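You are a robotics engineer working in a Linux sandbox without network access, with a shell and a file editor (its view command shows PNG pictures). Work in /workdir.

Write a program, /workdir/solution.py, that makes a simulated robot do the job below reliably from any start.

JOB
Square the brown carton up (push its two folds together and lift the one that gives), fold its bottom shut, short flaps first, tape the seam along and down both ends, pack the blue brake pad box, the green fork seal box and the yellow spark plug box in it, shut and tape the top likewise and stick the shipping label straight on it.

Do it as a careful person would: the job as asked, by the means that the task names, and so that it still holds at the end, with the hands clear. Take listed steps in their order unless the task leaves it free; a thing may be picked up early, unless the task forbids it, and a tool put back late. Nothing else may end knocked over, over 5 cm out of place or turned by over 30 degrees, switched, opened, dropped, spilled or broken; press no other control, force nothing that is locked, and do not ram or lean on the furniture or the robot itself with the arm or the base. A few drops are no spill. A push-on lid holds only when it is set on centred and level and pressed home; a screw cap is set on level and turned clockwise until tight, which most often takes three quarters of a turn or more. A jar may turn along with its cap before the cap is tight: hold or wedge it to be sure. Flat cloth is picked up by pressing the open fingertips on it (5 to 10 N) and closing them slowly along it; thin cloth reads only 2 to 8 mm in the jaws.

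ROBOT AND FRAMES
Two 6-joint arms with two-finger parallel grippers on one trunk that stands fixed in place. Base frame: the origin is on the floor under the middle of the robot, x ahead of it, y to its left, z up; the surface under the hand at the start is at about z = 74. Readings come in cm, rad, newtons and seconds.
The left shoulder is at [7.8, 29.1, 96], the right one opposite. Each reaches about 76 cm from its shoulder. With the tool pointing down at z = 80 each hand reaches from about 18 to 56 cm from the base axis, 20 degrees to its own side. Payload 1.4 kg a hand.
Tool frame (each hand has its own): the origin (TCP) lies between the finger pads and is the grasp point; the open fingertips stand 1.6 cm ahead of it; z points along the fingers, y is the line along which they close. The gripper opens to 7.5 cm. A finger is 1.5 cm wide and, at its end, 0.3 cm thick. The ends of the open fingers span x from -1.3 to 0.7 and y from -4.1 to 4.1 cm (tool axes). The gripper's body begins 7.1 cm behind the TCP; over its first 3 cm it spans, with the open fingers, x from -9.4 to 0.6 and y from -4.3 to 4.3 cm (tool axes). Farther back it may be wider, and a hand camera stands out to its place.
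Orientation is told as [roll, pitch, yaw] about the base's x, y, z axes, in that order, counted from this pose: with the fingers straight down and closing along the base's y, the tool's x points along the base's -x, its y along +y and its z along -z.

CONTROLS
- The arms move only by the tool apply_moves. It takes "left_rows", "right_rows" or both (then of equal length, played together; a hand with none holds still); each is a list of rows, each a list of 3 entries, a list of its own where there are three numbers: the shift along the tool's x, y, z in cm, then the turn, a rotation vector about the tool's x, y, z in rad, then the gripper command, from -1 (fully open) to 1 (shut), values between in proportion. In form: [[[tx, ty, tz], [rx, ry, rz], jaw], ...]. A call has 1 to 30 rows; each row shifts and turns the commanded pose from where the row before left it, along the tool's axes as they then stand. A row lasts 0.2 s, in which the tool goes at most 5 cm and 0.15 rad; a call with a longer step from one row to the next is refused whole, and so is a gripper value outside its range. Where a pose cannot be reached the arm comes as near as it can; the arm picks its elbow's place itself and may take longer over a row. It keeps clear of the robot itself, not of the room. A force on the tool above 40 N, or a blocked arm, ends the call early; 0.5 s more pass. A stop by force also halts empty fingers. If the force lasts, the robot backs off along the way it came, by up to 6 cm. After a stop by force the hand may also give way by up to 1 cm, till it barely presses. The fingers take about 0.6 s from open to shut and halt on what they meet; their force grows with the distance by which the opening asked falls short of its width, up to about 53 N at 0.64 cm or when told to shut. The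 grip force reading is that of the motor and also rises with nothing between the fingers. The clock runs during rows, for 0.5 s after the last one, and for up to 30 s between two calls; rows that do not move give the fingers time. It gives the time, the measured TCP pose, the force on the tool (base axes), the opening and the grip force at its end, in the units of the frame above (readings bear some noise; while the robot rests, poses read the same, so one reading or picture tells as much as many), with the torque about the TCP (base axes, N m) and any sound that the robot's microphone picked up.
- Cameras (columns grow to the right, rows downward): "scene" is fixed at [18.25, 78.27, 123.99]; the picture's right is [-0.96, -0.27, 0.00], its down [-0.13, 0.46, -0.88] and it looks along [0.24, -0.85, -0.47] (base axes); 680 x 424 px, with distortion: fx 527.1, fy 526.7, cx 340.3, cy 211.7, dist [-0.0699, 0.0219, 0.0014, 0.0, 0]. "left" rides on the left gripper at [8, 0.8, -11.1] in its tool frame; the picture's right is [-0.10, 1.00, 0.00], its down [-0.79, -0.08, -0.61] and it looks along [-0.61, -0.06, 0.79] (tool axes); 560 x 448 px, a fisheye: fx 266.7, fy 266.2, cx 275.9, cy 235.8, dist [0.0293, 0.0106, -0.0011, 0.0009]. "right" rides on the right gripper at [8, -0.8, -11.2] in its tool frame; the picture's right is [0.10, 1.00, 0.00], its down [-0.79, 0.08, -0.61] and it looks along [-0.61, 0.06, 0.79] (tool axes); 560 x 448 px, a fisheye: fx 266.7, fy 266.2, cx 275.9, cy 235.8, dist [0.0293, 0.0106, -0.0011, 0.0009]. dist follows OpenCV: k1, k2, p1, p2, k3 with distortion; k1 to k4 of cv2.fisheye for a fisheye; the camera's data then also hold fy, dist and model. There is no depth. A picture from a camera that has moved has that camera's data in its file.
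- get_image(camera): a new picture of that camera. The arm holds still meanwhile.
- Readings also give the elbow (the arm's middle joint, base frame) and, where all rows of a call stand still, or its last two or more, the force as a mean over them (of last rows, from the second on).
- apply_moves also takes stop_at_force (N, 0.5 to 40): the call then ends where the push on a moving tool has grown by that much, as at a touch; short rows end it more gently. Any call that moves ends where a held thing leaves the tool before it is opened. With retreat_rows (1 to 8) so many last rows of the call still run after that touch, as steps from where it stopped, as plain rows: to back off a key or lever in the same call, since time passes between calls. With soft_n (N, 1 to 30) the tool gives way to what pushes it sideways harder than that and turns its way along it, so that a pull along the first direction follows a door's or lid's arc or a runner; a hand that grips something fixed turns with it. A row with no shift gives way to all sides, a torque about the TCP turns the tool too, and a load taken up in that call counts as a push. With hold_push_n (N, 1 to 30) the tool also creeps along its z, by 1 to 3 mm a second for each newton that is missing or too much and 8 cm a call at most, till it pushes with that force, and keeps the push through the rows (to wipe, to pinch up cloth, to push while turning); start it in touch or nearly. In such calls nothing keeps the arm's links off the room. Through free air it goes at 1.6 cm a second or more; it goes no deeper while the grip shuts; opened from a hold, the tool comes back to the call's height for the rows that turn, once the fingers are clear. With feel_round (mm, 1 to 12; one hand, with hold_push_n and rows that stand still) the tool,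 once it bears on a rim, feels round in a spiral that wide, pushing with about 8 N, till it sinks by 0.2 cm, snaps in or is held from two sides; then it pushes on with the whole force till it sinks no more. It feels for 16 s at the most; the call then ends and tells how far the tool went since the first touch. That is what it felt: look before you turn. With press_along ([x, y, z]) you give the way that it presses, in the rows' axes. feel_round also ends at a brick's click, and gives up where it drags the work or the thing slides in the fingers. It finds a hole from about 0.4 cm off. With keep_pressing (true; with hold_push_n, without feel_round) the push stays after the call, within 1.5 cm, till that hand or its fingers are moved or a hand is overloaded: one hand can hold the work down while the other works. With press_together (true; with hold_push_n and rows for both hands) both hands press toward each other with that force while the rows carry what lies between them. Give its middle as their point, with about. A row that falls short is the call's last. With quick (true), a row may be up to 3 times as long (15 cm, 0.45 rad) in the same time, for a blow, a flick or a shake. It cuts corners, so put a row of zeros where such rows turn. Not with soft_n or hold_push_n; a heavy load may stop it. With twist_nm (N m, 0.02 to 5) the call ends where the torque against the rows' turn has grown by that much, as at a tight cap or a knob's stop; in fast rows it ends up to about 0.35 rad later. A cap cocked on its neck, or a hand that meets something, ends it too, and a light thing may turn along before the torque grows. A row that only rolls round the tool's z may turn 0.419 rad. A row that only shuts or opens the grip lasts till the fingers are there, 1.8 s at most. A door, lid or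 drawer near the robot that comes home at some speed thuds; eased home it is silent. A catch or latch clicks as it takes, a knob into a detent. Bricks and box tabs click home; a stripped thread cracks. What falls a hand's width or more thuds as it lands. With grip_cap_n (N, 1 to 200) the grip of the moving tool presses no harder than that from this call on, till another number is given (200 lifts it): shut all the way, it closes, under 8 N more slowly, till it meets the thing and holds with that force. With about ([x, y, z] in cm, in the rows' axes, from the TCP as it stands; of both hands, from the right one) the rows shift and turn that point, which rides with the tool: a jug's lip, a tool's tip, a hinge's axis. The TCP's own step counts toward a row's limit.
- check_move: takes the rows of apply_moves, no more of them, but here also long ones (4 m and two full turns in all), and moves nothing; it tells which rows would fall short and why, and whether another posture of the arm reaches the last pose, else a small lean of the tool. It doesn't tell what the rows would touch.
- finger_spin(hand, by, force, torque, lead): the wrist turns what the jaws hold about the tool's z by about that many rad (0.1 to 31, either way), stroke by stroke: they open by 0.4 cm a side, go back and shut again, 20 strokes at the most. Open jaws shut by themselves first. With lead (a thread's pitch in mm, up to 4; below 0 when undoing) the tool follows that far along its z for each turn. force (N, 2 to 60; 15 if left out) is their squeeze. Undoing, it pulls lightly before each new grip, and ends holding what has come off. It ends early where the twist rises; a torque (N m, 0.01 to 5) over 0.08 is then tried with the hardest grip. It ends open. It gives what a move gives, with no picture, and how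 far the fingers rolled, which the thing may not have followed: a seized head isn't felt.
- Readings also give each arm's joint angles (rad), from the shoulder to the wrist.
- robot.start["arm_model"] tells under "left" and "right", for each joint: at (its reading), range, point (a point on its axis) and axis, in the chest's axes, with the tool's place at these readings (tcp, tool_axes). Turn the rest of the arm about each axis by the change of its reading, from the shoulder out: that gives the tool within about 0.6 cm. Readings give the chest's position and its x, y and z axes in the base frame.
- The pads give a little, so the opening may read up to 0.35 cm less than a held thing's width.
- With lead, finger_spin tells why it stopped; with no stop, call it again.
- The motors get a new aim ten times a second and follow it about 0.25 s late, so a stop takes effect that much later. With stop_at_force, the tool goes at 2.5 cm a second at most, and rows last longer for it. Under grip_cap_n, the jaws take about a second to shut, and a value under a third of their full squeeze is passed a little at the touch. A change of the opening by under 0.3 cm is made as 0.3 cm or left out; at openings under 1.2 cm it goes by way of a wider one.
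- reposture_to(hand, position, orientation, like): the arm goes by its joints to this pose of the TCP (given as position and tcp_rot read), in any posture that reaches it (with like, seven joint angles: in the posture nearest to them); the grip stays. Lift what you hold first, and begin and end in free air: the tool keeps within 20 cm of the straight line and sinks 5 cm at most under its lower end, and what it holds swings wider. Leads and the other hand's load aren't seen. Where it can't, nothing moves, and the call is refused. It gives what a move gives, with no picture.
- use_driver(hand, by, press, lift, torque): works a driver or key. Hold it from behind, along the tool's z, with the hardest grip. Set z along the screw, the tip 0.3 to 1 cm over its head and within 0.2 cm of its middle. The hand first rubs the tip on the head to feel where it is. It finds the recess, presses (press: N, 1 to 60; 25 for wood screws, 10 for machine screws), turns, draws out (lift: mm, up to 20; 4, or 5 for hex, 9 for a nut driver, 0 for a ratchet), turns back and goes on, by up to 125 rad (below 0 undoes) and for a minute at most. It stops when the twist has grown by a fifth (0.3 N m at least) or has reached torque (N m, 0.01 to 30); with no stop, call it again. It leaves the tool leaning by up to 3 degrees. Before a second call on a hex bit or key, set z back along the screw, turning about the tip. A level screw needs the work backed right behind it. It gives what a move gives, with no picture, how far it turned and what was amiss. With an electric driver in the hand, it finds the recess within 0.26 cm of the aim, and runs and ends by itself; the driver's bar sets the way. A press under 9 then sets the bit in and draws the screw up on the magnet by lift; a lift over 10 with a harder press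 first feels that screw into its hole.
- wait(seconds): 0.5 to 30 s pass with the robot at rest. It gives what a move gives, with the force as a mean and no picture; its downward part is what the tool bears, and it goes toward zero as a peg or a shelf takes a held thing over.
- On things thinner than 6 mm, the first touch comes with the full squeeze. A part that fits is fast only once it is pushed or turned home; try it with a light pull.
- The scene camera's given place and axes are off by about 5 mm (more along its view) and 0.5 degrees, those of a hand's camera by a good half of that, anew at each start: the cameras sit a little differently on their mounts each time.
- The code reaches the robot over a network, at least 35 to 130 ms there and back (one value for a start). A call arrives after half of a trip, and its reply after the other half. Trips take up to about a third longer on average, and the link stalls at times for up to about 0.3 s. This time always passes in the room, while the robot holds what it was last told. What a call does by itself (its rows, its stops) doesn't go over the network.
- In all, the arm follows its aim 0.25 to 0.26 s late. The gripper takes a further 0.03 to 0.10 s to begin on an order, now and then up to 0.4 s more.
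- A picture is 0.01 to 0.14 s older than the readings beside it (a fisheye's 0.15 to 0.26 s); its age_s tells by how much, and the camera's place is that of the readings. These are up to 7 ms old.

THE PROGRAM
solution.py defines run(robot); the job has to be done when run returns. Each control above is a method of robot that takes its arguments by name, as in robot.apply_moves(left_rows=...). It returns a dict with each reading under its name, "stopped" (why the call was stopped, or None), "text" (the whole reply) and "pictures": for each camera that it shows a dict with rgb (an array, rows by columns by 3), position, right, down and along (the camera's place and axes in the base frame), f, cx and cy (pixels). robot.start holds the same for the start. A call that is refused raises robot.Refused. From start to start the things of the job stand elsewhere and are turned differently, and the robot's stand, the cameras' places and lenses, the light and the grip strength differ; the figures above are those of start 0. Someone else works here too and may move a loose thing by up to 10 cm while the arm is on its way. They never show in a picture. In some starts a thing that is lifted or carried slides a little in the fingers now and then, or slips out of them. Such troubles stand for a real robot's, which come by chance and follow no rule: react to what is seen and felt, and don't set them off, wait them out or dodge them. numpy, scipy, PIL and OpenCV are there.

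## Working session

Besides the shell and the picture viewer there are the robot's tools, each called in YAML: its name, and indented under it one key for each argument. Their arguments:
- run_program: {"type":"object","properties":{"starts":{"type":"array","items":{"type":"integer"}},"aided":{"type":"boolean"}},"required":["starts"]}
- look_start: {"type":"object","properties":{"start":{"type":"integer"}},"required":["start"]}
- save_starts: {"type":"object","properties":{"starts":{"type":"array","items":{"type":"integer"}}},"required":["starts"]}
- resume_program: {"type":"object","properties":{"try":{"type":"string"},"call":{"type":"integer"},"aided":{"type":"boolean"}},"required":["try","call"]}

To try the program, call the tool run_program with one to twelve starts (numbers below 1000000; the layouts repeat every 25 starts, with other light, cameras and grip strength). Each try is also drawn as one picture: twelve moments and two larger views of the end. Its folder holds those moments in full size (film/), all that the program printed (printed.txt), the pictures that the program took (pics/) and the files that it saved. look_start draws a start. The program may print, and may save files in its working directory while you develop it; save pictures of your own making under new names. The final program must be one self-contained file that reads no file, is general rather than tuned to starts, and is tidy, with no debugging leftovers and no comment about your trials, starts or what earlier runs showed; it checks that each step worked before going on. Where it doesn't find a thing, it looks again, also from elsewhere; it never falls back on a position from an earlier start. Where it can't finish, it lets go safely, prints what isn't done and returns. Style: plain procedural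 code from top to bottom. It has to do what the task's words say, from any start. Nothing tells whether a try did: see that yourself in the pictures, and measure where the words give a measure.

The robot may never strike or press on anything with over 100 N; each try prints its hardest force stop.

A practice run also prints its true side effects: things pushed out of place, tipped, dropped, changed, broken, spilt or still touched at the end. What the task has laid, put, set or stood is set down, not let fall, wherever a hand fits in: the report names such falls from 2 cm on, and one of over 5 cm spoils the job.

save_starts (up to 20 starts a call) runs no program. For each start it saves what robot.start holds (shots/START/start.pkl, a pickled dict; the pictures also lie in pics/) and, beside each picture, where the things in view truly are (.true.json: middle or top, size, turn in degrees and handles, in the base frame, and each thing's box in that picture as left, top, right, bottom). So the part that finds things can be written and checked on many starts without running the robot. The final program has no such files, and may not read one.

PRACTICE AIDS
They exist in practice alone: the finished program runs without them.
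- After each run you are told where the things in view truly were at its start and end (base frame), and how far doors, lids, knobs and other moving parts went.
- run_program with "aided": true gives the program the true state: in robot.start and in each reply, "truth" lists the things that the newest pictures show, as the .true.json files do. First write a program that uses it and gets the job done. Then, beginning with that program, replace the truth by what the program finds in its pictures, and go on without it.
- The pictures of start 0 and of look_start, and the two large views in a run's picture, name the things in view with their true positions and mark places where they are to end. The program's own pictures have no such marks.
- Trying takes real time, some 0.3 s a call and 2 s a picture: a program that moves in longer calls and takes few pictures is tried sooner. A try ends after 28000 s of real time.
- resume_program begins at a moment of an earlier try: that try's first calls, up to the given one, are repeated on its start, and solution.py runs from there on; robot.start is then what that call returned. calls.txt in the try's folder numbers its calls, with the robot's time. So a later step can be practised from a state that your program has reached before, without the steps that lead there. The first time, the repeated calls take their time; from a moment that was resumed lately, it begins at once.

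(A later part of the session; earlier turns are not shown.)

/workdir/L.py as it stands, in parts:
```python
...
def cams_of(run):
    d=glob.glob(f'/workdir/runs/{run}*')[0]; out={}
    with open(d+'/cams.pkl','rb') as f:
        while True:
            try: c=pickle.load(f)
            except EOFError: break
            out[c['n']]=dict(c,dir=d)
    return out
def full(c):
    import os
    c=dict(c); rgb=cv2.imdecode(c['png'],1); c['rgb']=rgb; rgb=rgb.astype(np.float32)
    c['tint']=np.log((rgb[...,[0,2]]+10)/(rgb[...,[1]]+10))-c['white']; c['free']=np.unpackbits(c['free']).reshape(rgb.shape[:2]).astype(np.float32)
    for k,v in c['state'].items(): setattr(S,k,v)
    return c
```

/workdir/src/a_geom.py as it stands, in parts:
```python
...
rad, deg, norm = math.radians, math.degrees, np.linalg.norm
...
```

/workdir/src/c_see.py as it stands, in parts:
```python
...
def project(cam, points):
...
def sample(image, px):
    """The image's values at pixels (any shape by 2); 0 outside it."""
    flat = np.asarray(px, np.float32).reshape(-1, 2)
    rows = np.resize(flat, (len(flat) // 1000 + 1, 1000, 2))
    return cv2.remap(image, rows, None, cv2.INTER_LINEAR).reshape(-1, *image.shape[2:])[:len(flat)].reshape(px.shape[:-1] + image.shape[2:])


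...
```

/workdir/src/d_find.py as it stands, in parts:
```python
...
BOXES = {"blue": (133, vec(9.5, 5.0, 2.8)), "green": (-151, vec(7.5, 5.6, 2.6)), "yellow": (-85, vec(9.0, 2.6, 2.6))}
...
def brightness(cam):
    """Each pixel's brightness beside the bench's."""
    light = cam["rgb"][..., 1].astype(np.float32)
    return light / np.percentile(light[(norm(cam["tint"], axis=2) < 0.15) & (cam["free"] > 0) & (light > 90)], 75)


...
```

```bash
cd /workdir; cat src/c_plan.py src/c_see.py
```

```text
# ---------------------------------------------------------------- planning

ROBOT = [block((-15, 15.5), (-40, 40), (60, 89)), block((-8, 5), (-5, 5), (89, 170))]
SHOULDER = {"left": block((3, 9), (27, 33), (89, 98)), "right": block((3, 9), (-33, -27), (89, 98))}
PARK = {"left": (vec(27, 36, 100), tool(15, 15)), "right": (vec(27, -44, 100), tool(-25, 15))}


def filled(parts, step):
    """Points all through convex sets of points."""
    points = np.vstack([np.linspace(a, b, int(norm(b - a) / 0.7) + 2) for part in parts for i, a in enumerate(part) for b in part[:i]])
    return points[np.unique(np.round(points / step), axis=0, return_index=True)[1]]


@functools.lru_cache(None)
def skin(gap):
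    """Points all over the hand, in the tool's axes."""
    parts = hand_parts((np.zeros(3), np.eye(3)), gap)
    return np.vstack([filled(parts[:2], 1.3), filled(parts[2:], 2.0), *parts])


def figure(hand, goal, gap=None):
    """Points of the hand, its load and the arm; the thickness at each; the room wanted round each; the margin to the joints' limits."""
    q, margin = solve(hand, goal)
    knees = skeleton(hand, q)
    own = np.vstack([skin(round(max(S.gap[hand], opening(hand) * bool(S.thing[hand])) if gap is None else gap, 1)), S.held[hand]])
    arm = np.vstack([np.linspace(a, b, n) for a, b, n in zip(knees, knees[1:], (9, 2, 9, 3, 2))])
    wanted = np.r_[np.clip((1.6 - own[:, 2]) / 7, 0.25, 1.5), np.full(len(arm), 2.0)]
    wanted[len(own) - len(S.held[hand]):len(own)] = 1.0
    return np.vstack([goal[0] + own @ goal[1].T, arm]), np.r_[np.zeros(len(own)), np.full(len(arm), 4.0)], wanted, margin


def other(hand):
    return HANDS[hand == "left"]


def surroundings(*but):
    return ROBOT + [b for name, blocks in S.room.items() if name not in but for b in blocks]


def ease(hand, goal, blocks, gap=None, beside=None, touching=False, passing=False):
    """How freely the arm stands at a pose: 1 or more is ample, below 0 it is out of reach or hits something.
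    Where it is touching, the fingertips do not count; where it is only passing, the joints' limits do not."""
    points, thick, wanted, margin = figure(hand, goal, gap)
    if margin < 0.03:
        return (margin - 0.03) * 10 - 1
    keep = wanted > 0.25 if touching else wanted > 0
    points, thick, wanted = points[keep], thick[keep], wanted[keep]
    near = [b for b in blocks if norm(b[0] - goal[0]) < norm(b[2]) + 45] or ROBOT
    free = min(((clearance(points, near) - thick) / wanted).min(), (margin - 0.03) / 0.22 + 9 * passing,
               (clearance(points[thick == 0], [SHOULDER[hand]]).min() - 3.5) / 2.5)
    if beside is not None:
        mine, theirs = ((np.arange(len(t)) % 2 == 0) | (t > 0) for t in (thick, beside[1]))
        gaps = cdist(points[mine], beside[0][theirs]) - 1.5 * (thick[mine, None] + beside[1][theirs])
        free = min(free, gaps.min() / 2.5)
    return free


def choose(judge, middle, spread, tries=400, dear=0.1):
    """The numbers near middle for which the worst of the eases that judge yields is best, and that ease."""
    middle, spread, rng = np.array(middle, float), np.array(spread, float), np.random.default_rng(0)
    best, worth, worst = middle, -np.inf, None
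    for k in range(tries):
        noise = spread * rng.normal(size=middle.shape) * (k > 0)
        x = middle + noise if k < tries / 3 else best + noise * 0.08 ** (k / tries) * (rng.random(middle.shape) < 0.6)
        cost, low = dear * np.mean(((x - middle) / spread) ** 2), 1.0
        for value in judge(x) if low - cost > worth else ():
            low = min(low, value)
            if low - cost <= worth:
                break
        if low - cost > worth:
            best, worth, worst = x, low - cost, low
    return best, worst


def decide(what, judge, middle, spread, least=-0.3):
    x, worst = choose(judge, middle, spread)
    log("decide", what, x, round(float(worst), 2))
    if worst < least:
        raise Trouble(f"there is no room to {what}")
    return x


def mate(hand):
    return figure(other(hand), S.aim[other(hand)])


def plan(what, hand, pose_at, keys, blocks_at, gap_at, seeds, spread):
    """Plan how a hand goes through pose_at(numbers, t), with numbers chosen at the keys of t, the first key first.
    The search begins at each of the seeds. Gives route(t)."""
    spread, blocks_at, beside = np.array(spread, float), functools.lru_cache(None)(blocks_at), mate(hand)
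    free = lambda x, t: ease(hand, pose_at(x, t), blocks_at(t), gap_at(t), beside, touching=True)
    low, found = -np.inf, None
    for first in sorted((choose(lambda x: [free(x, keys[0])], seed, spread, 200) for seed in seeds), key=lambda f: -f[1]):
        chosen, worst = {}, 1.0
        for t in keys:
            near = min(chosen, key=lambda k: abs(k - t), default=t)
            start = chosen.get(near, first[0])
            chosen[t], value = choose(lambda x: (free(*a) for a in ((x, t), ((x + start) / 2, (t + near) / 2))), start, spread / 1.5, 300)
            worst = min(worst, value)
        low, found = max((low, found), (worst, chosen), key=lambda f: f[0])
        if low > 0.7:
            break
    log("plan", what, round(float(low), 2), *[f"{t:.0f}:{found[t].round().astype(int).tolist()}" for t in sorted(found)])
    if low < -0.2:
        raise Trouble(f"there is no room to {what}")
    ts = sorted(found)
    return lambda t: pose_at(vec(*(np.interp(t, ts, column) for column in np.array([found[k] for k in ts]).T)), t)


def leaning(x):
    """Tool axes from a tilt about x, a tilt about y and a heading."""
    return turn((x[0], x[1], 0)) @ tool(x[2])


def outward(hand, place, pitch, *more, spins=(0, 90, -90)):
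    """Seeds for leaning that point a hand away from its shoulder."""
    yaw = heading(place - (6, 30 * side_of(hand), 0))
    return [vec(pitch * sin(yaw), -pitch * cos(yaw), yaw + spin, *more) for spin in spins]


def travel(hand, goal, gap=None):
    """Go through free air to a pose, round whatever stands in the way."""
    blocks, beside = surroundings(), mate(hand)
    gaps = {None, gap}
    q0, q1 = solve(hand, S.aim[hand])[0], solve(hand, goal)[0]
    free = lambda q: min(ease(hand, calibrated(hand, q, S.cal[hand]), blocks, g, beside, passing=True) for g in gaps)
    e0, e1 = free(q0), free(q1)
    if solve(hand, goal)[1] < 0.01:
        log("REACH", hand, q1, goal[0])
        raise Trouble(f"a place is out of the {hand} hand's reach")

    def clear(a, b):
        n = int(np.abs(b - a).max() / 0.06) + 2
        for t in sorted(np.arange(1, n) / n, key=lambda t: (t * 7.3) % 1):
            q = a + (b - a) * t
            if free(q) < min(1.2, e0 - 0.05 + 3 * np.abs(q - q0).max(), e1 - 0.05 + 3 * np.abs(q - q1).max()):
                return False
        return True

    rng, trees = np.random.default_rng(0), ([[q0]], [[q1]])
    way = [q0, q1] if clear(q0, q1) else None
    for k in range(1500 * (way is None)):
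        mine, theirs = trees[k % 2], trees[1 - k % 2]
        branch = mine[rng.integers(len(mine))]
        q = branch[-1] + rng.normal(size=6) * vec(0.2, 0.3, 0.25, 0.3, 0.3, 0.5) * rng.uniform(0.3, 1.6)
        if np.all((q > LIMITS[:, 0] + 0.1) & (q < LIMITS[:, 1] - 0.1)) and q[2] > CRANK + 0.3 and free(q) > 1.2 and clear(branch[-1], q):
            mine.append(branch + [q])
            near = min(theirs, key=lambda b: norm(b[-1] - q))
            if clear(q, near[-1]):
                way = (mine[-1] + near[::-1])[::1 - 2 * (k % 2)]
                break
    if way is None:
        raise Trouble(f"the {hand} hand finds no free way")
    i = 1
    while i < len(way) - 1:
        i += 1 if not clear(way[i - 1], way[i + 1]) else 0 * len(way.pop(i))
    path = [calibrated(hand, q, S.cal[hand]) for a, b in zip(way, way[1:])
            for q in np.linspace(a, b, int(np.abs(b - a).max() / 0.075) + 3)[1:]]
    play({hand: path + [goal]}, gap=None if gap is None else {hand: gap})


def make_room(hand, *goals):
    """Park the other hand if it is in the way of these poses."""
    if min(ease(hand, goal, ROBOT, OPEN, mate(hand)) - ease(hand, goal, ROBOT, OPEN) for goal in goals) < -0.01:
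        travel(other(hand), PARK[other(hand)])


def approach(hand, goal, gap=None, point=TIP):
    """Travel to a pose and come to rest there, ready to push with a point of the tool."""
    travel(hand, goal, gap)
    S.push[hand] = (np.zeros(3), point)
    settle(hand)


def let_go():
    """Stop pushing, open the hands that carry nothing, and draw both back a little."""
    for hand in sorted(HANDS, key=opening, reverse=True):
        try:
            p, R = pose(hand)
            move(n=4, push={hand: np.zeros(3)}, gap={} if S.thing[hand] else {hand: min(OPEN, opening(hand) + 2)}, **{hand: (p, R)})
            ways = [(p + far * unit(way), R) for far in (5, 2.5) for way in (-R[:, 2], EZ - R[:, 2], EZ, EZ - EX)]
            move(v=1, **{hand: max(ways, key=lambda goal: min(0.3, ease(hand, goal, surroundings("carton"), None, mate(hand), passing=True)))})
        except Trouble:
            pass


def attempt(step, *args, tries=4):
    """Do a step; where it goes wrong, let go and begin it afresh."""
    for left in reversed(range(tries)):
        try:
            log("==", step.__name__, *[a for a in args if np.ndim(a) == 0] if not any(isinstance(a, tuple) for a in args) else "")
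            return step(*args)
        except Trouble as trouble:
            log("TROUBLE", trouble)
            let_go()
            if not left:
                raise


def foremost(normal, R, gap=0.0):
    """The point of the fingertips that first meets a face (tool axes)."""
    corners = TIP + np.array([(x, y * (gap / 2 + 0.3), 0) for x in (-0.8, 0.8) for y in (-1, 1)])
    heights = corners @ R.T @ normal
    weights = np.exp((heights.min() - heights) / 0.15)
    return weights @ corners / weights.sum()


def fingertips(place, normal, R, gap=0.0):
    """The pose in which the fingertips touch a face at a place."""
    return at(place, R, foremost(normal, R, gap))


# ---------------------------------------------------------------- seeing

TABLE = 74.0
CARD = vec(0.19, -0.29)     # the carton's colour: logs of red and of blue over green, beside the bench's
RED, ORANGE = -2, -38       # hues: the directions of such colours


def project(cam, points):
    c = (np.atleast_2d(points) - cam["position"]) @ cam["axes"]
    k = cam["dist"]
    if cam["fisheye"]:
        r = np.hypot(c[:, 0], c[:, 1]) + 1e-9
        t = np.arctan2(r, c[:, 2])
        g = np.minimum(t * (1 + k[0] * t**2 + k[1] * t**4 + k[2] * t**6 + k[3] * t**8), 4) / r
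        x, y = c[:, 0] * g, c[:, 1] * g
    else:
        a, b = (c[:, :2] / np.maximum(c[:, 2:], 1.0)).T
        r2 = np.minimum(a * a + b * b, 1.5)
        g = 1 + k[0] * r2 + k[1] * r2**2 + k[4] * r2**3
        x, y = a * g + 2 * k[2] * a * b + k[3] * (r2 + 2 * a * a), b * g + k[2] * (r2 + 2 * b * b) + 2 * k[3] * a * b
    return np.column_stack([cam["f"] * x + cam["cx"], cam["fy"] * y + cam["cy"]])


def rays(cam, px):
    px = np.atleast_2d(np.asarray(px, float))
    x, y = (px[:, 0] - cam["cx"]) / cam["f"], (px[:, 1] - cam["cy"]) / cam["fy"]
    k = cam["dist"]
    if cam["fisheye"]:
        t = r = np.hypot(x, y) + 1e-9
        for _ in range(8):
            t = r / (1 + k[0] * t**2 + k[1] * t**4 + k[2] * t**6 + k[3] * t**8)
        c = np.column_stack([np.sin(t) * x / r, np.sin(t) * y / r, np.cos(t)])
    else:
        a, b = x, y
        for _ in range(8):
            r2 = a * a + b * b
            g = 1 + k[0] * r2 + k[1] * r2**2 + k[4] * r2**3
            a, b = (x - 2 * k[2] * a * b - k[3] * (r2 + 2 * a * a)) / g, (y - k[2] * (r2 + 2 * b * b) - 2 * k[3] * a * b) / g
        c = unit(np.column_stack([a, b, np.ones_like(a)]))
    return c @ cam["axes"].T


def sample(image, px):
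    """The image's values at pixels (any shape by 2); 0 outside it."""
    flat = np.asarray(px, np.float32).reshape(-1, 2)
    rows = np.resize(flat, (len(flat) // 1000 + 1, 1000, 2))
    return cv2.remap(image, rows, None, cv2.INTER_LINEAR).reshape(-1, *image.shape[2:])[:len(flat)].reshape(px.shape[:-1] + image.shape[2:])


def placed(cam, cal, goal=None):
    """The picture with its camera where a calibration puts it (or where it would be with the tool at goal)."""
    p, R = goal or (calibrated(cam["name"], cam["joints"], cal) if cam["name"] in HANDS else (np.zeros(3), np.eye(3)))
    return dict(cam, position=p + R @ (cam["mount"][0] + cal[12:15]), axes=R @ turn(cal[15:18]) @ cam["mount"][1])


def develop(name, picture):
    """A picture with its camera's true place, its colours beside the bench's, and where the robot does not hide the room."""
    axes = Rotation.from_matrix(np.column_stack([picture[k] for k in ("right", "down", "along")])).as_matrix()
    p, R = reading(name) if name in HANDS else (np.zeros(3), np.eye(3))
    cam = dict(picture, name=name, fisheye=picture.get("model") == "fisheye", mount=(R.T @ (picture["position"] - p), R.T @ axes),
               joints=joints(name) if name in HANDS else None)
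    cam = placed(cam, S.cal[name])
    rgb = picture["rgb"].astype(np.float32)
    free = np.ones(rgb.shape[:2], np.uint8)
    for hand in HANDS:
        own = hand == name
        parts = hand_parts(pose(hand), opening(hand))
        load = [pose(hand)[0] + S.held[hand][::len(S.held[hand]) // 60 + 1] @ pose(hand)[1].T] if S.thing[hand] and not own else []
        for part in parts[:4] if own else parts + arm_parts(hand) + load:
            dense = (part[:, None] + (part[None] - part[:, None]) * np.linspace(0, 0.5, 4)[:, None, None, None]).reshape(-1, 3)
            dense = dense[unit(dense - cam["position"]) @ cam["axes"][:, 2] > 0.1]
            if len(dense):
                cv2.fillConvexPoly(free, cv2.convexHull(project(cam, dense).clip(-3000, 3000).astype(np.int32)), 0)
    if cam["fisheye"]:
        v, u = np.indices(free.shape)
        free[np.hypot(u - cam["cx"], v - cam["cy"]) > 1.13 * cam["f"]] = 0
    cam["free"] = cv2.erode(free, np.ones((5, 5), np.uint8), borderValue=0).astype(np.float32)
    tint = np.log((rgb[..., [0, 2]] + 10) / (rgb[..., [1]] + 10))
    grey = (rgb[..., 1] > 110) & (rgb.max(2) < 252) & (norm(tint - (0.03, -0.07), axis=2) < 0.17) & (free > 0)
    if grey.sum() > 2000:
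        S.white[name] = np.median(tint[grey], axis=0)
    cam["tint"] = tint - S.white.get(name, np.zeros(2, np.float32))
    return cam


def learn_eye(cam):
    """Note how far inside the part of the picture that the hand leaves free each pixel lies."""
    inside = np.pad(cam["free"], 1).astype(np.uint8)
    room = cv2.distanceTransform(inside, cv2.DIST_L2, 3) - cv2.distanceTransform(1 - inside, cv2.DIST_L2, 3)
    S.eye[cam["name"]] = {k: v for k, v in cam.items() if k not in ("rgb", "tint", "free")} | {"room": room[1:-1, 1:-1]}


def look(name):
    return develop(name, S.robot.get_image(camera=name)["pictures"][name])


def vantage(hand, points, back, high, turned=0.0):
    """A free pose from which the hand's camera sees the points: about this far back from them toward the shoulder,
    or turned from that way, and this high over them."""
    eye, middle = S.eye[hand], np.mean(points, axis=0)
    blocks, beside = surroundings(), mate(hand)
    yaw = heading(middle - (6, 30 * side_of(hand), 0)) + turned
    pose_at = lambda x: at(middle + rot(EZ, yaw) @ x[3:], tool(*x[:3]), eye["mount"][0])

    def judge(x):
        cam = placed(eye, S.cal[hand], pose_at(x))
        yield 4 * np.mean(np.clip(sample(eye["room"], project(cam, points)) / 15, 0, 1)) - 3
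        yield 4 * ease(hand, pose_at(x), blocks, OPEN, beside) - 4.6

    return pose_at(choose(judge, (yaw, deg(math.atan2(back, high)) - 15, 0, -back, 0, high), (25, 15, 35, 4, 4, 3), 300, 0.3)[0])


def watch(hand, points, *how):
    """Go to a vantage and take a picture."""
    travel(hand, vantage(hand, points, *how), OPEN)
    stay(hand, n=1)
    return look(hand)


def likeness(cam, colour):
    """1 where the picture has this colour, falling to 0 at the bench's grey and as far off in any other way."""
    d = cam["tint"] - np.float32(colour)
    way = unit(colour).astype(np.float32)
    return np.clip(1 - np.hypot(d @ way, 1.5 * (d @ (way[::-1] * np.float32((1, -1))))) / norm(colour), 0, 0.8).astype(np.float32) / 0.8


def hued(cam, hue, width=22):
    """1 where the picture has a strong colour of this hue."""
    a, b = cam["tint"][..., 0], cam["tint"][..., 1]
    off = np.abs(wrap(np.degrees(np.arctan2(b, a)) - hue))
    return (np.clip((width - off) / 10 + 0.5, 0, 1) * np.clip((np.hypot(a, b) - 0.15) / 0.25, 0, 1)).astype(np.float32)


def edge_samples(blocks, step):
    """Points on the blocks' edges: block number, place in half sizes, and the axis that the edge runs along."""
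    out = []
    for k, (_, _, s) in enumerate(blocks):
        for i in np.flatnonzero(s > 0.6):
            for t in np.linspace(-1, 1, int(2 * s[i] / step) + 3)[1:-1]:
                out += [(k, *np.roll((t, a, b), i), i) for a in (-1, 1) for b in (-1, 1)]
    out = np.array(out)
    return out[:, 0].astype(int), out[:, 1:4], out[:, 4].astype(int)


def edge_points(blocks, samples):
    k, u, i = samples
    c, A, s = (np.array(part) for part in zip(*blocks))
    return c[k] + np.einsum("nij,nj->ni", A[k], u * s[k]), A[k, :, i]


def outline(cam, blocks, points, tangents, hiding=()):
    """Which edge points lie on the blocks' visible outline, with their pixels and outward normals."""
    px = project(cam, points)
    n = unit((project(cam, points + 0.05 * tangents) - px)[:, ::-1] * (1, -1) + 1e-9)
    toward = points - cam["position"]
    i = np.flatnonzero((sample(cam["free"], px) > 0.9) & (unit(toward) @ cam["axes"][:, 2] > 0.2)
                       & (depth(cam["position"], unit(toward), hiding) > norm(toward, axis=1)))
    hit = [np.isfinite(depth(cam["position"], rays(cam, px[i] + k * n[i]), blocks)) for k in (-2.5, -0.08, 0.08, 2.5)]
    way = 1 * (hit[0] & hit[1] & ~hit[2] & ~hit[3]) - 1 * (~hit[0] & ~hit[1] & hit[2] & hit[3])
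    i, way = i[way != 0], way[way != 0]
    return i, px[i], n[i] * way[:, None]


def find_steps(cam, field, px, n, reach):
    """How far along the normals the field falls most, and by how much."""
    s = np.arange(-reach - 3, reach + 3.01, 0.5)
    spots = px[:, None] + s[None, :, None] * n[:, None]
    along = (n[:, ::-1] * (1, -1))[:, None]
    profile = sum(sample(field, spots + k * along) for k in (-1, 0, 1)) / 3
    fall = cv2.filter2D(profile, -1, np.float32([[1, 2, 3, 3, 2, 0, -2, -3, -3, -2, -1]]) / 11) * (sample(cam["free"], spots) > 0.9)
    fall, s = fall[:, 5:-5], s[5:-5]
    k = (fall * (1 - 0.3 * (s / reach) ** 2))[:, 1:-1].argmax(1) + 1
    a, b, c = (fall[np.arange(len(k)), k + d] for d in (-1, 0, 1))
    return s[k] + 0.5 * np.clip((c - a) / (2 * np.maximum(2 * b - a - c, 1e-6)), -1, 1), b


def fit(build, x, prior, spread, fields, reaches=(12, 12, 7, 4, 3, 3), step=1.2, hiding=()):
    """Fit build(x) = (blocks, pictures) to the outlines in the fields. Gives x, and each picture's share of outline met."""
    x, spread = np.array(x, float), np.asarray(spread, float)
    samples = edge_samples(build(x)[0], step)
    for reach in reaches:
        blocks, cams = build(x)
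        points, tangents = edge_points(blocks, samples)
        found, shares = [], []
        for cam, field in zip(cams, fields):
            i, px, n = outline(cam, blocks, points, tangents, hiding)
            off, height = find_steps(cam, field, px, n, reach) if len(i) else (np.zeros(0), np.zeros(0))
            good = height > 0.25
            found.append((i[good], px[good], n[good], off[good]))
            shares.append(np.sum(good & (np.abs(off) < 1.6)) / max(len(i), 12))
        slopes = []
        for d in np.diag(spread * 1e-3):
            blocks, cams = build(x + d)
            points = edge_points(blocks, samples)[0]
            slopes.append(np.concatenate([((project(cam, points[i]) - px) * n).sum(1) for cam, (i, px, n, _) in zip(cams, found)]) / 1e-3)
        J, off = np.array(slopes).T, np.concatenate([f[3] for f in found])
        dx, scale = np.zeros(len(x)), max(0.8, reach / 3)
        for _ in range(4):
            w = 1 / (1 + ((off - J @ dx) / scale) ** 2) ** 2 / scale**2
            dx = np.linalg.solve(J.T @ (w[:, None] * J) + np.eye(len(x)), J.T @ (w * off) + (prior - x) / spread)
        x = x + dx * spread
    return x, np.array(shares)


def plan_view(cams, fields, z, box=(15, 85, -85, 50), cell=0.5):
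    """The fields seen from above on a level plane: the grid's x and y, their mean and where anything was seen."""
    X, Y = np.meshgrid(np.arange(*box[:2], cell), np.arange(*box[2:], cell), indexing="ij")
    points = np.column_stack([X.ravel(), Y.ravel(), np.full(X.size, z)])
    total, seen = np.zeros(X.size), np.zeros(X.size)
    for cam, field in zip(cams, fields):
        px = project(cam, points)
        w = sample(cam["free"], px) * (unit(points - cam["position"]) @ cam["axes"][:, 2] > 0.2)
        total, seen = total + w * sample(field, px), seen + w
    return X, Y, (total / np.maximum(seen, 1e-3)).reshape(X.shape), seen.reshape(X.shape) > 0.5


def best_rectangle(view, size, yaws, rim=2.0):
    """Middle, heading and score (1: perfect) of the rectangle that is most like the field inside and least round it."""
    X, Y, value, seen = view
    cell, evidence = X[1, 0] - X[0, 0], np.where(seen, 2 * value - 1, 0).astype(np.float32)
    r = int((norm(size) / 2 + rim) / cell) + 1
    u, v = np.mgrid[-r:r + 1, -r:r + 1] * cell
    best = (-np.inf,)
    for yaw in yaws:
        out = np.maximum(np.abs(u * cos(yaw) + v * sin(yaw)) - size[0] / 2, np.abs(v * cos(yaw) - u * sin(yaw)) - size[1] / 2)
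        kernel = 1.0 * (out < 0) - 1.0 * ((out > 0) & (out < rim))
        score = cv2.filter2D(evidence, -1, np.float32(kernel / np.abs(kernel).sum()), borderType=cv2.BORDER_CONSTANT)
        k = np.unravel_index(score.argmax(), score.shape)
        best = max(best, (score[k], X[k], Y[k], yaw))
    return vec(*best[1:]), best[0]


# ---------------------------------------------------------------- the carton

LONG, WIDE, BOARD, FLAP = 22.0, 15.0, 0.35, 7.5


def panels(place, square, bottom=(0, 0, 0, 0), top=(0, 0, 0, 0)):
    """Blocks of the front, left, back and right wall, each followed by its bottom and its top flap.
    The carton's x runs from its bottom to its top, its y along the front wall, its z toward the back wall."""
    lean = WIDE * vec(0, -cos(square), sin(square))
    a, b = (LONG * EY - lean) / 2, (-LONG * EY - lean) / 2
    ring, out = [b, a, a + lean, b + lean, b], []
    for i in range(4):
        along = unit(ring[i + 1] - ring[i])
        inward = vec(0, -along[2], along[1])
        middle = (ring[i] + ring[i + 1] - BOARD * inward) / 2
        half, hinge = (WIDE / 2, 4.7) if i % 2 else (LONG / 2, 5.1)
        out.append((middle, np.column_stack([EX, along, inward]), vec(hinge, half, BOARD / 2)))
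        for end, angle in ((-1, bottom[i]), (1, top[i])):
            u, n = end * EX * cos(angle) + inward * sin(angle), end * inward * cos(angle) - EX * sin(angle)
            out.append((middle + end * hinge * EX + u * FLAP / 2, np.column_stack([u, along, n]), vec(FLAP / 2, half - 0.3, BOARD / 2)))
    return [(place[0] + place[1] @ c, place[1] @ A, s) for c, A, s in out]


def resting(place, shape):
    """The pose lowered or raised onto the bench."""
    return shifted(place, EZ * (TABLE - min(c[2] - np.abs(A[2]) @ s for c, A, s in panels(place, *shape))))


def lying(x, y, yaw, square):
    """The carton's pose when it lies on its front wall, whose middle is at x, y."""
    R = rot(EZ, yaw)
    return vec(x, y, TABLE + BOARD) + R @ vec(0, -cos(square), sin(square)) * WIDE / 2, R
```

```bash
cd /workdir; cat src/z_dev.py src/y_run.py dev/p1.py go.sh lg.sh L.py; W=200 ./lg.sh 090 | tail -30; ls runs/090*/ runs/090*/pics | head -50
```

```text
# ---- development helpers
import pickle, base64
np.set_printoptions(precision=2, suppress=True, linewidth=190)


def log(*a):
    with open('log.txt', 'a') as f:
        print(*a, file=f)


class Counter:
    def __init__(s, robot, n=0):
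        s.r, s.n, s.start, s.Refused = robot, n, robot.start, robot.Refused
    def __getattr__(s, k):
        f = getattr(s.r, k)
        def g(*a, **kw):
            s.n += 1
            return f(*a, **kw)
        return g


def trail(h):
    return '%.1f/%.0f' % (norm(S.cmd[h][0] - reading(h)[0]), norm(turn_of(S.cmd[h][1].T @ reading(h)[1])))


def log_reply():
    t = [l for l in S.last['text'].split('\n') if not re.match(r'(left_|right_|time|chest|truth|left joints allow|right joints allow)', l) and l.strip()]
    t = [l for l in t if not l.startswith('stops so far')]
    if t or S.last['stopped']:
        log('   !!', getattr(S.robot, 'n', ''), [trail(h) for h in HANDS], ' | '.join(t)[:220])


def truth(reply=None):
    return {t["name"].replace('brown carton ', ''): t for t in (reply or S.last).get("truth", [])}


def th(tag, hands=HANDS, point=TIP):
    T = truth()
    c = T.get('brown carton') or dict(centre=0, yaw=0, tilt=0)
    ab = lambda k: ''.join(w[0] for w in k.split())[:2]
    log(f'{tag:7s}#{getattr(S.robot, "n", "")}', c['centre'], c['yaw'], c['tilt'], ' '.join(f"{ab(k)}={t['now']:.0f}" for k, t in sorted(T.items(), key=lambda k: k[0].split()[::-1]) if 'now' in t and abs(t['now']) > 0.6 and k not in ('back wall',) and not (k == 'right wall' and 'left wall' in T)),
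        *[f"{h[0].upper()}{where(h, point).round(1)} e{(where(h, point) - S.aim[h][0] - S.aim[h][1] @ point).round(1)} F{np.round(S.last[h + '_contact_force']).astype(int)} g{opening(h):.1f} d{trail(h)}" for h in hands])
    return (T.get('left wall') or T.get('right wall') or {}).get('now')


def checkpoint(name, **extra):
    st = {k: v for k, v in vars(S).items() if not k.startswith('__') and k not in ('robot', 'last')}
    pickle.dump((S.robot.n, st, extra), open(f'ck_{name}.pkl', 'wb'))
    log('checkpoint', name, 'call', S.robot.n)


def restore(robot):
    n, st, extra = pickle.loads(base64.b64decode(CHECKPOINT))
    for k, v in st.items():
        setattr(S, k, v)
    S.robot, S.last = Counter(robot, n), robot.start
    return extra


def shot(name, tag):
    cam = look(name)
    pickle.dump({k: v for k, v in cam.items() if k not in ('tint',)} | {'free': cam['free'].astype(np.uint8), 'hand': {h: pose(h) for h in HANDS}, 'white': S.white.get(name), 'truth': truth()}, open(f'p_{tag}.pkl', 'wb'))
    cv2.imwrite(f'p_{tag}.png', cam['rgb'][:, :, ::-1])
    return cam


def keep(cam, tag):
    pickle.dump({k: v for k, v in cam.items() if k not in ('tint',)} | {'free': cam['free'].astype(np.uint8), 'hand': {h: pose(h) for h in HANDS}, 'white': S.white.get(cam['name']), 'truth': truth(), 'cal': dict(S.cal)}, open(f'p_{tag}.pkl', 'wb'))
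    cv2.imwrite(f'p_{tag}.png', cam['rgb'][:, :, ::-1])


def dev_carton(place, shape):
    T = truth(); B = panels(place, *shape)
    walls = np.array([t['centre'] for k, t in T.items() if re.fullmatch(r'\w+ wall|brown carton', k)])
    if not len(walls): return ()
    mine = np.array([b[0] for b in B[::3]]); d = cdist(walls, mine)
    return 'err', (mine[d.argmin(1)] - walls).mean(0), 'spread %.2f' % np.std(mine[d.argmin(1)] - walls, axis=0).max(), 'sq', (T.get('left wall') or T.get('right wall') or {}).get('now')


_look = look
def look(name):
    cam = _look(name)
    meta = {k: v for k, v in cam.items() if k not in ('tint', 'rgb', 'free')} | dict(
        free=np.packbits(cam['free'] > 0.5), png=cv2.imencode('.png', cam['rgb'], [cv2.IMWRITE_PNG_COMPRESSION, 1])[1], white=S.white.get(name), truth=truth(), hand={h: pose(h) for h in HANDS}, n=getattr(S.robot, 'n', 0),
        state={k: getattr(S, k) for k in ('cal', 'room', 'spot', 'place', 'shape', 'thing', 'grip')}, gaps={h: opening(h) for h in HANDS})
    with open('cams.pkl', 'ab') as f:
        pickle.dump(meta, f)
    return cam


# ---------------------------------------------------------------- the job

def get_ready():
    """Calibrate, find the things, and choose places for the carton and the gun."""
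    flat = calibrate()
    x, y = flat[:2]
    note_carton(lying(*flat, 2), (2, STRAIGHT, STRAIGHT))
    S.room["table"] = [block((x - 20, 120), (-130, 80), (60, TABLE))]
    S.room["leaflet"] = [block((x + 23, 120), (y - 35, y + 30), (TABLE, TABLE + 24))]
    S.room["unseen"] = [block((x - 20, 120), (-130, 80), (TABLE, TABLE + 8))]
    attempt(seek_supplies, x - 2, y + 30)
    attempt(seek_gun, x + 3, y - 39)
    del S.room["unseen"]
    S.spot["work"], S.spot["turning"] = free_place(max(46, x - 5), -23, 125, 18), free_place(max(44, x - 7), -18, 92, 25)
    S.spot["home"], S.spot["rest"] = S.spot["gun"], gun_rest(flat)

def stages():
    def ready():
        get_ready(); log('spots', *[f'{k} {S.spot[k].round()}' for k in ('work', 'turning', 'home', 'rest')])
        attempt(move_gun, S.spot["rest"])
    return dict(ready=ready, square=lambda: attempt(square_up, tries=2), stand=stand_up, folded=lambda: fold_flaps(152), taped=lambda: attempt(tape, tries=1),
                upright=lambda: (attempt(tip_over, 0), stand_up(), attempt(to_work)),
                blue=lambda: attempt(pack, 'blue', tries=2), green=lambda: attempt(pack, 'green', tries=2), yellow=lambda: attempt(pack, 'yellow', tries=2),
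                topfolded=lambda: fold_flaps(148), toptaped=lambda: attempt(tape, tries=1))


def run(robot):
    todo = stages(); names = list(todo)
    if 'CHECKPOINT' in globals():
        restore(robot); names = names[names.index(FROM) + 1:]
    else:
        begin(Counter(robot))
    for name in names:
        try:
            todo[name]()
        except Trouble as t:
            log('FAILED', name, t); print('FAILED', name, t); return
        checkpoint(name)
        if name == globals().get('STOP'): return
#!/bin/bash
# go.sh [run/ck_name.pkl | -] [stop] [extra dev files]
ck=$1; stop=$2; shift 2
if [ "$ck" = "-" ]; then ./mk.sh dev/p1.py "$@"; else f=$(ls runs/${ck%%:*}*/ck_${ck##*:}.pkl | head -1); ./mk.sh -c $f dev/p1.py "$@"; echo "FROM = '${ck##*:}'" >> solution.py; dirname $f; fi
echo "STOP = '$stop'" >> solution.py
#!/bin/bash
# lg.sh run [from-pattern] [lines]
f=$(ls -d runs/$1* | head -1)/log.txt
if [ -n "$2" ]; then sed -n "/$2/,\$p" $f; else cat $f; fi | sed 's/  */ /g; s/\[ /[/g; s/ \]/]/g' | cut -c1-${W:-190} | head -${3:-70}
import glob, json
for _f in sorted(glob.glob('/workdir/src/*.py')): exec(compile(open(_f).read(), _f, 'exec'))
def log(*a): print(*a)
def load(f):
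    c=pickle.load(open(f,'rb')); rgb=c['rgb'].astype(np.float32)
    c['tint']=np.log((rgb[...,[0,2]]+10)/(rgb[...,[1]]+10))-c['white']; c['free']=c['free'].astype(np.float32); return c
def draw(c,blocks,col=(0,255,0),im=None,k=2):
    if im is None: im=cv2.resize(c['rgb'][:,:,::-1],None,fx=k,fy=k,interpolation=cv2.INTER_CUBIC)
    P,T=edge_points(blocks,edge_samples(blocks,0.4))
    i,px,n=outline(c,blocks,P,T)
    for p in px: cv2.circle(im,tuple(np.round((p+0.5)*k-0.5).astype(int)),1,col,-1)
    return im
def cams_of(run):
    d=glob.glob(f'/workdir/runs/{run}*')[0]; out={}
    with open(d+'/cams.pkl','rb') as f:
        while True:
            try: c=pickle.load(f)
            except EOFError: break
            out[c['n']]=dict(c,dir=d)
    return out
def full(c):
    import os
    c=dict(c); rgb=cv2.imdecode(c['png'],1); c['rgb']=rgb; rgb=rgb.astype(np.float32)
    c['tint']=np.log((rgb[...,[0,2]]+10)/(rgb[...,[1]]+10))-c['white']; c['free']=np.unpackbits(c['free']).reshape(rgb.shape[:2]).astype(np.float32)
    for k,v in c['state'].items(): setattr(S,k,v)
    return c
== pack blue
blue [46.61 24.46 169.48] 0.86 0.8
green [43.94 9.88 169.46] 0.74 0.54
yellow [45.68 16.97 171.11] 0.87 0.44
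ways {'left': (array([22.]), 1.0), 'right': (array([45.6]), -10.198684810789079)}
blue [46.84 25.54 170.12] 0.83 0.53
again [0.23 1.08 0.65]
TROUBLE the blue box is not between the fingers
== pack blue
blue [47.36 26.39 -2.43] 0.42 0.19
green [44.06 10.61 169.84] 0.71 0.44
yellow [45.89 18.11 163.69] 0.89 0.29
blue [48.38 28.37 167.41] 0.75 0.59
green [37.84 35.54 90.] 0.23 0.0
yellow [46.41 17.97 171.06] 0.86 0.46
ways {'left': (array([22.]), 1.0), 'right': (array([45.6]), -15.0703406654705)}
blue [47.32 26.81 169.06] 0.44 0.39
again [-1.06 -1.55 1.65]
TROUBLE the blue box is not between the fingers
FAILED blue the blue box is not between the fingers
runs/090_start1/:
calls.txt
cams.pkl
film
film.png
log.txt
pics
printed.txt
solution.py

runs/090_start1/pics:
589_right.json
589_right.png
593_left.json
593_left.png
596_left.json
596_left.png
612_left.json
612_left.png
616_right.json
616_right.png
623_left.json
623_left.png
```

```bash
cd /workdir; cat > /tmp/v1.py <<'E'
exec(open('/workdir/L.py').read())
C=cams_of('090'); print([(k,c['name']) for k,c in C.items()])
ims=[]
for k,c in C.items():
    c=full(c); im=None
    for name in BOXES:
        t=[v for kk,v in c['truth'].items() if name in kk]
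        if t: 
            t=t[0]; print(k,name,t['centre'],t.get('yaw'),t.get('tilt'))
    im=cv2.resize(c['rgb'][:,:,::-1],None,fx=1.5,fy=1.5,interpolation=cv2.INTER_CUBIC)
    ims.append(im)
cv2.imwrite('/workdir/v/a.png',np.vstack([np.hstack(ims[1:3]),np.hstack(ims[3:5])]))
E
python3 /tmp/v1.py
```

```text
[(533, 'left'), (536, 'left'), (552, 'left'), (556, 'right'), (562, 'left')]
533 blue [46.6, 25.2, 75.8] -9.0 0
533 green [43.9, 10.5, 75.7] -10.0 0
533 yellow [45.8, 17.7, 75.7] -8.0 0
536 blue [46.6, 25.2, 75.8] -9.0 0
536 green [43.9, 10.5, 75.7] -10.0 0
536 yellow [45.8, 17.7, 75.7] -8.0 0
552 blue [47.3, 27.4, 76.9] -10.0 90
552 green [44.0, 11.1, 75.7] -10.0 0
552 yellow [45.9, 18.3, 75.7] -8.0 0
556 blue [47.3, 27.4, 76.9] -10.0 90
556 green [44.0, 11.1, 75.7] -10.0 0
556 yellow [45.9, 18.3, 75.7] -8.0 0
562 blue [47.3, 27.4, 76.9] -10.0 90
562 green [44.0, 11.1, 75.7] -10.0 0
562 yellow [45.9, 18.3, 75.7] -8.0 0
```

View /workdir/v/a.png

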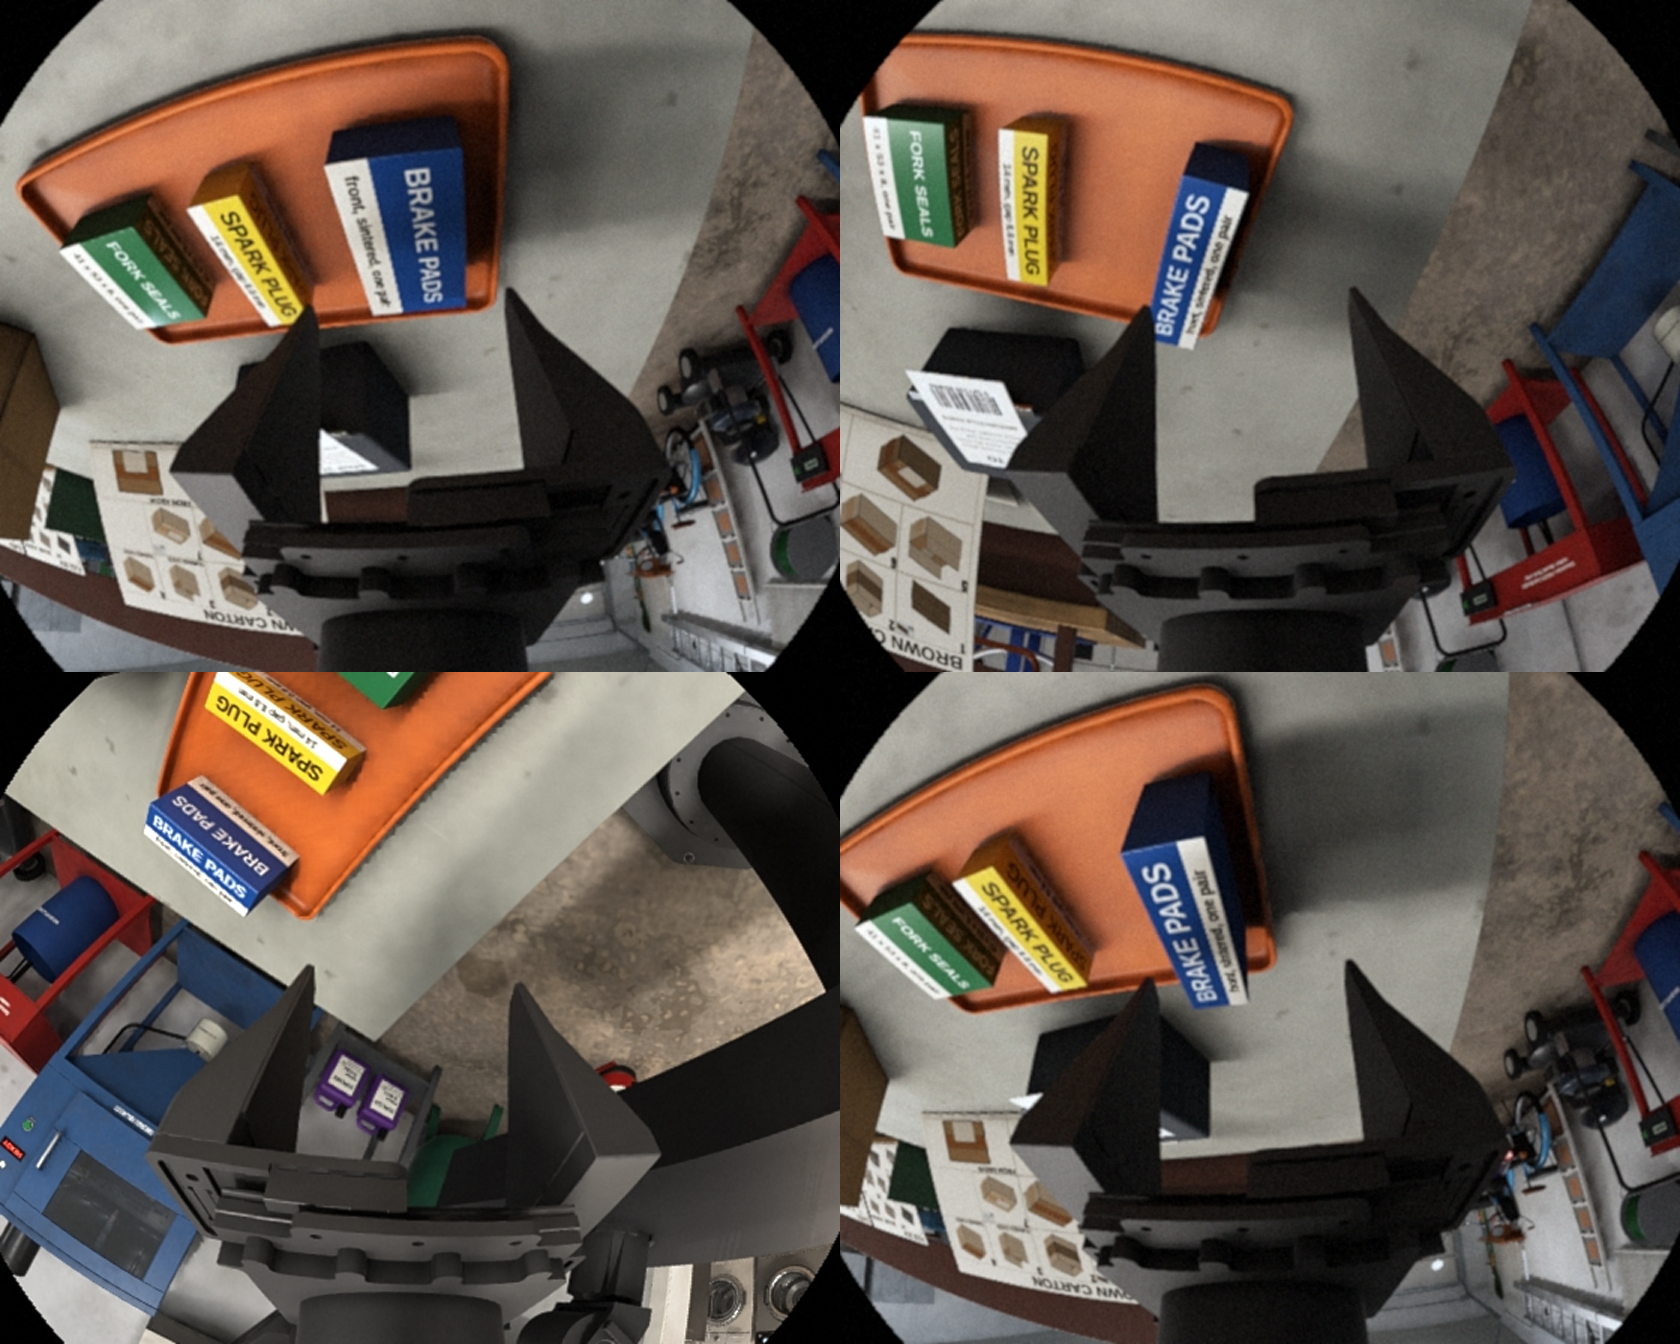

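```bash
cd /workdir; cat > /tmp/v2.py <<'E'
exec(open('/workdir/L.py').read())
C=cams_of('090')
ims=[]
for k,z in ((533,77.1),(536,77.1),(556,77.1)):
    c=full(C[k])
    X,Y=np.meshgrid(np.arange(54,37,-0.04),np.arange(31,4,-0.04),indexing='ij')
    P=np.column_stack([X.ravel(),Y.ravel(),np.full(X.size,z)])
    px=project(c,P).reshape(*X.shape,2)
    im=sample(c['rgb'],px)[:,:,::-1]
    l=sample(np.float32(brightness(c)),px); s=sample(np.float32(norm(c['tint'],axis=2)),px)
    ims.append(np.hstack([im,cv2.cvtColor(np.uint8(np.clip(l*160,0,255)),cv2.COLOR_GRAY2BGR)]))
    print(k, np.percentile(l[(s<0.15)],[10,50,90,99]))
cv2.imwrite('/workdir/v/a.png',np.vstack(ims))
E
python3 /tmp/v2.py; grep -n "best_rectangle\|whiteness\|bench(" src/*.py | cut -c1-200
```

```text
533 [0.24 0.9  1.37 1.47]
536 [0.23 0.91 1.24 1.45]
556 [0.   0.   0.99 1.39]
src/c_see.py:219:def best_rectangle(view, size, yaws, rim=2.0):
src/d_cal.py:11:    (x, y, yaw), score = best_rectangle(view, (25, 37), range(-40, 41, 4))
src/d_find.py:26:    (x, y, yaw), score = best_rectangle(plan_view(cams, fields, TABLE + 3.8, zone), (13, 3), range(0, 180, 5), 1.5)
src/d_find.py:51:    x, score = best_rectangle(plan_view(cams, own, floor + size[2], zone, 0.25), size[:2] * (1, 0.7), range(0, 180, 5), 0.8)
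src/d_find.py:52:    fields = [np.maximum(mine, np.clip(1 - hued(cam, ORANGE, 25) - bench(cam), 0, 1)) for cam, mine in zip(cams, own)]
src/d_find.py:64:def bench(cam):
src/d_find.py:70:def whiteness(cam):
src/d_find.py:79:    light = plan_view(cams, [whiteness(cam) for cam in cams], LABEL_HIGH, zone)[2]
src/d_find.py:88:    x, share = refine(cams, [whiteness(cam) for cam in cams], [(np.zeros(3), np.eye(3), vec(*LABEL, 0.02) / 2)], best[1:], LABEL_HIGH, (8, 5, 3, 3), 0.5)
```

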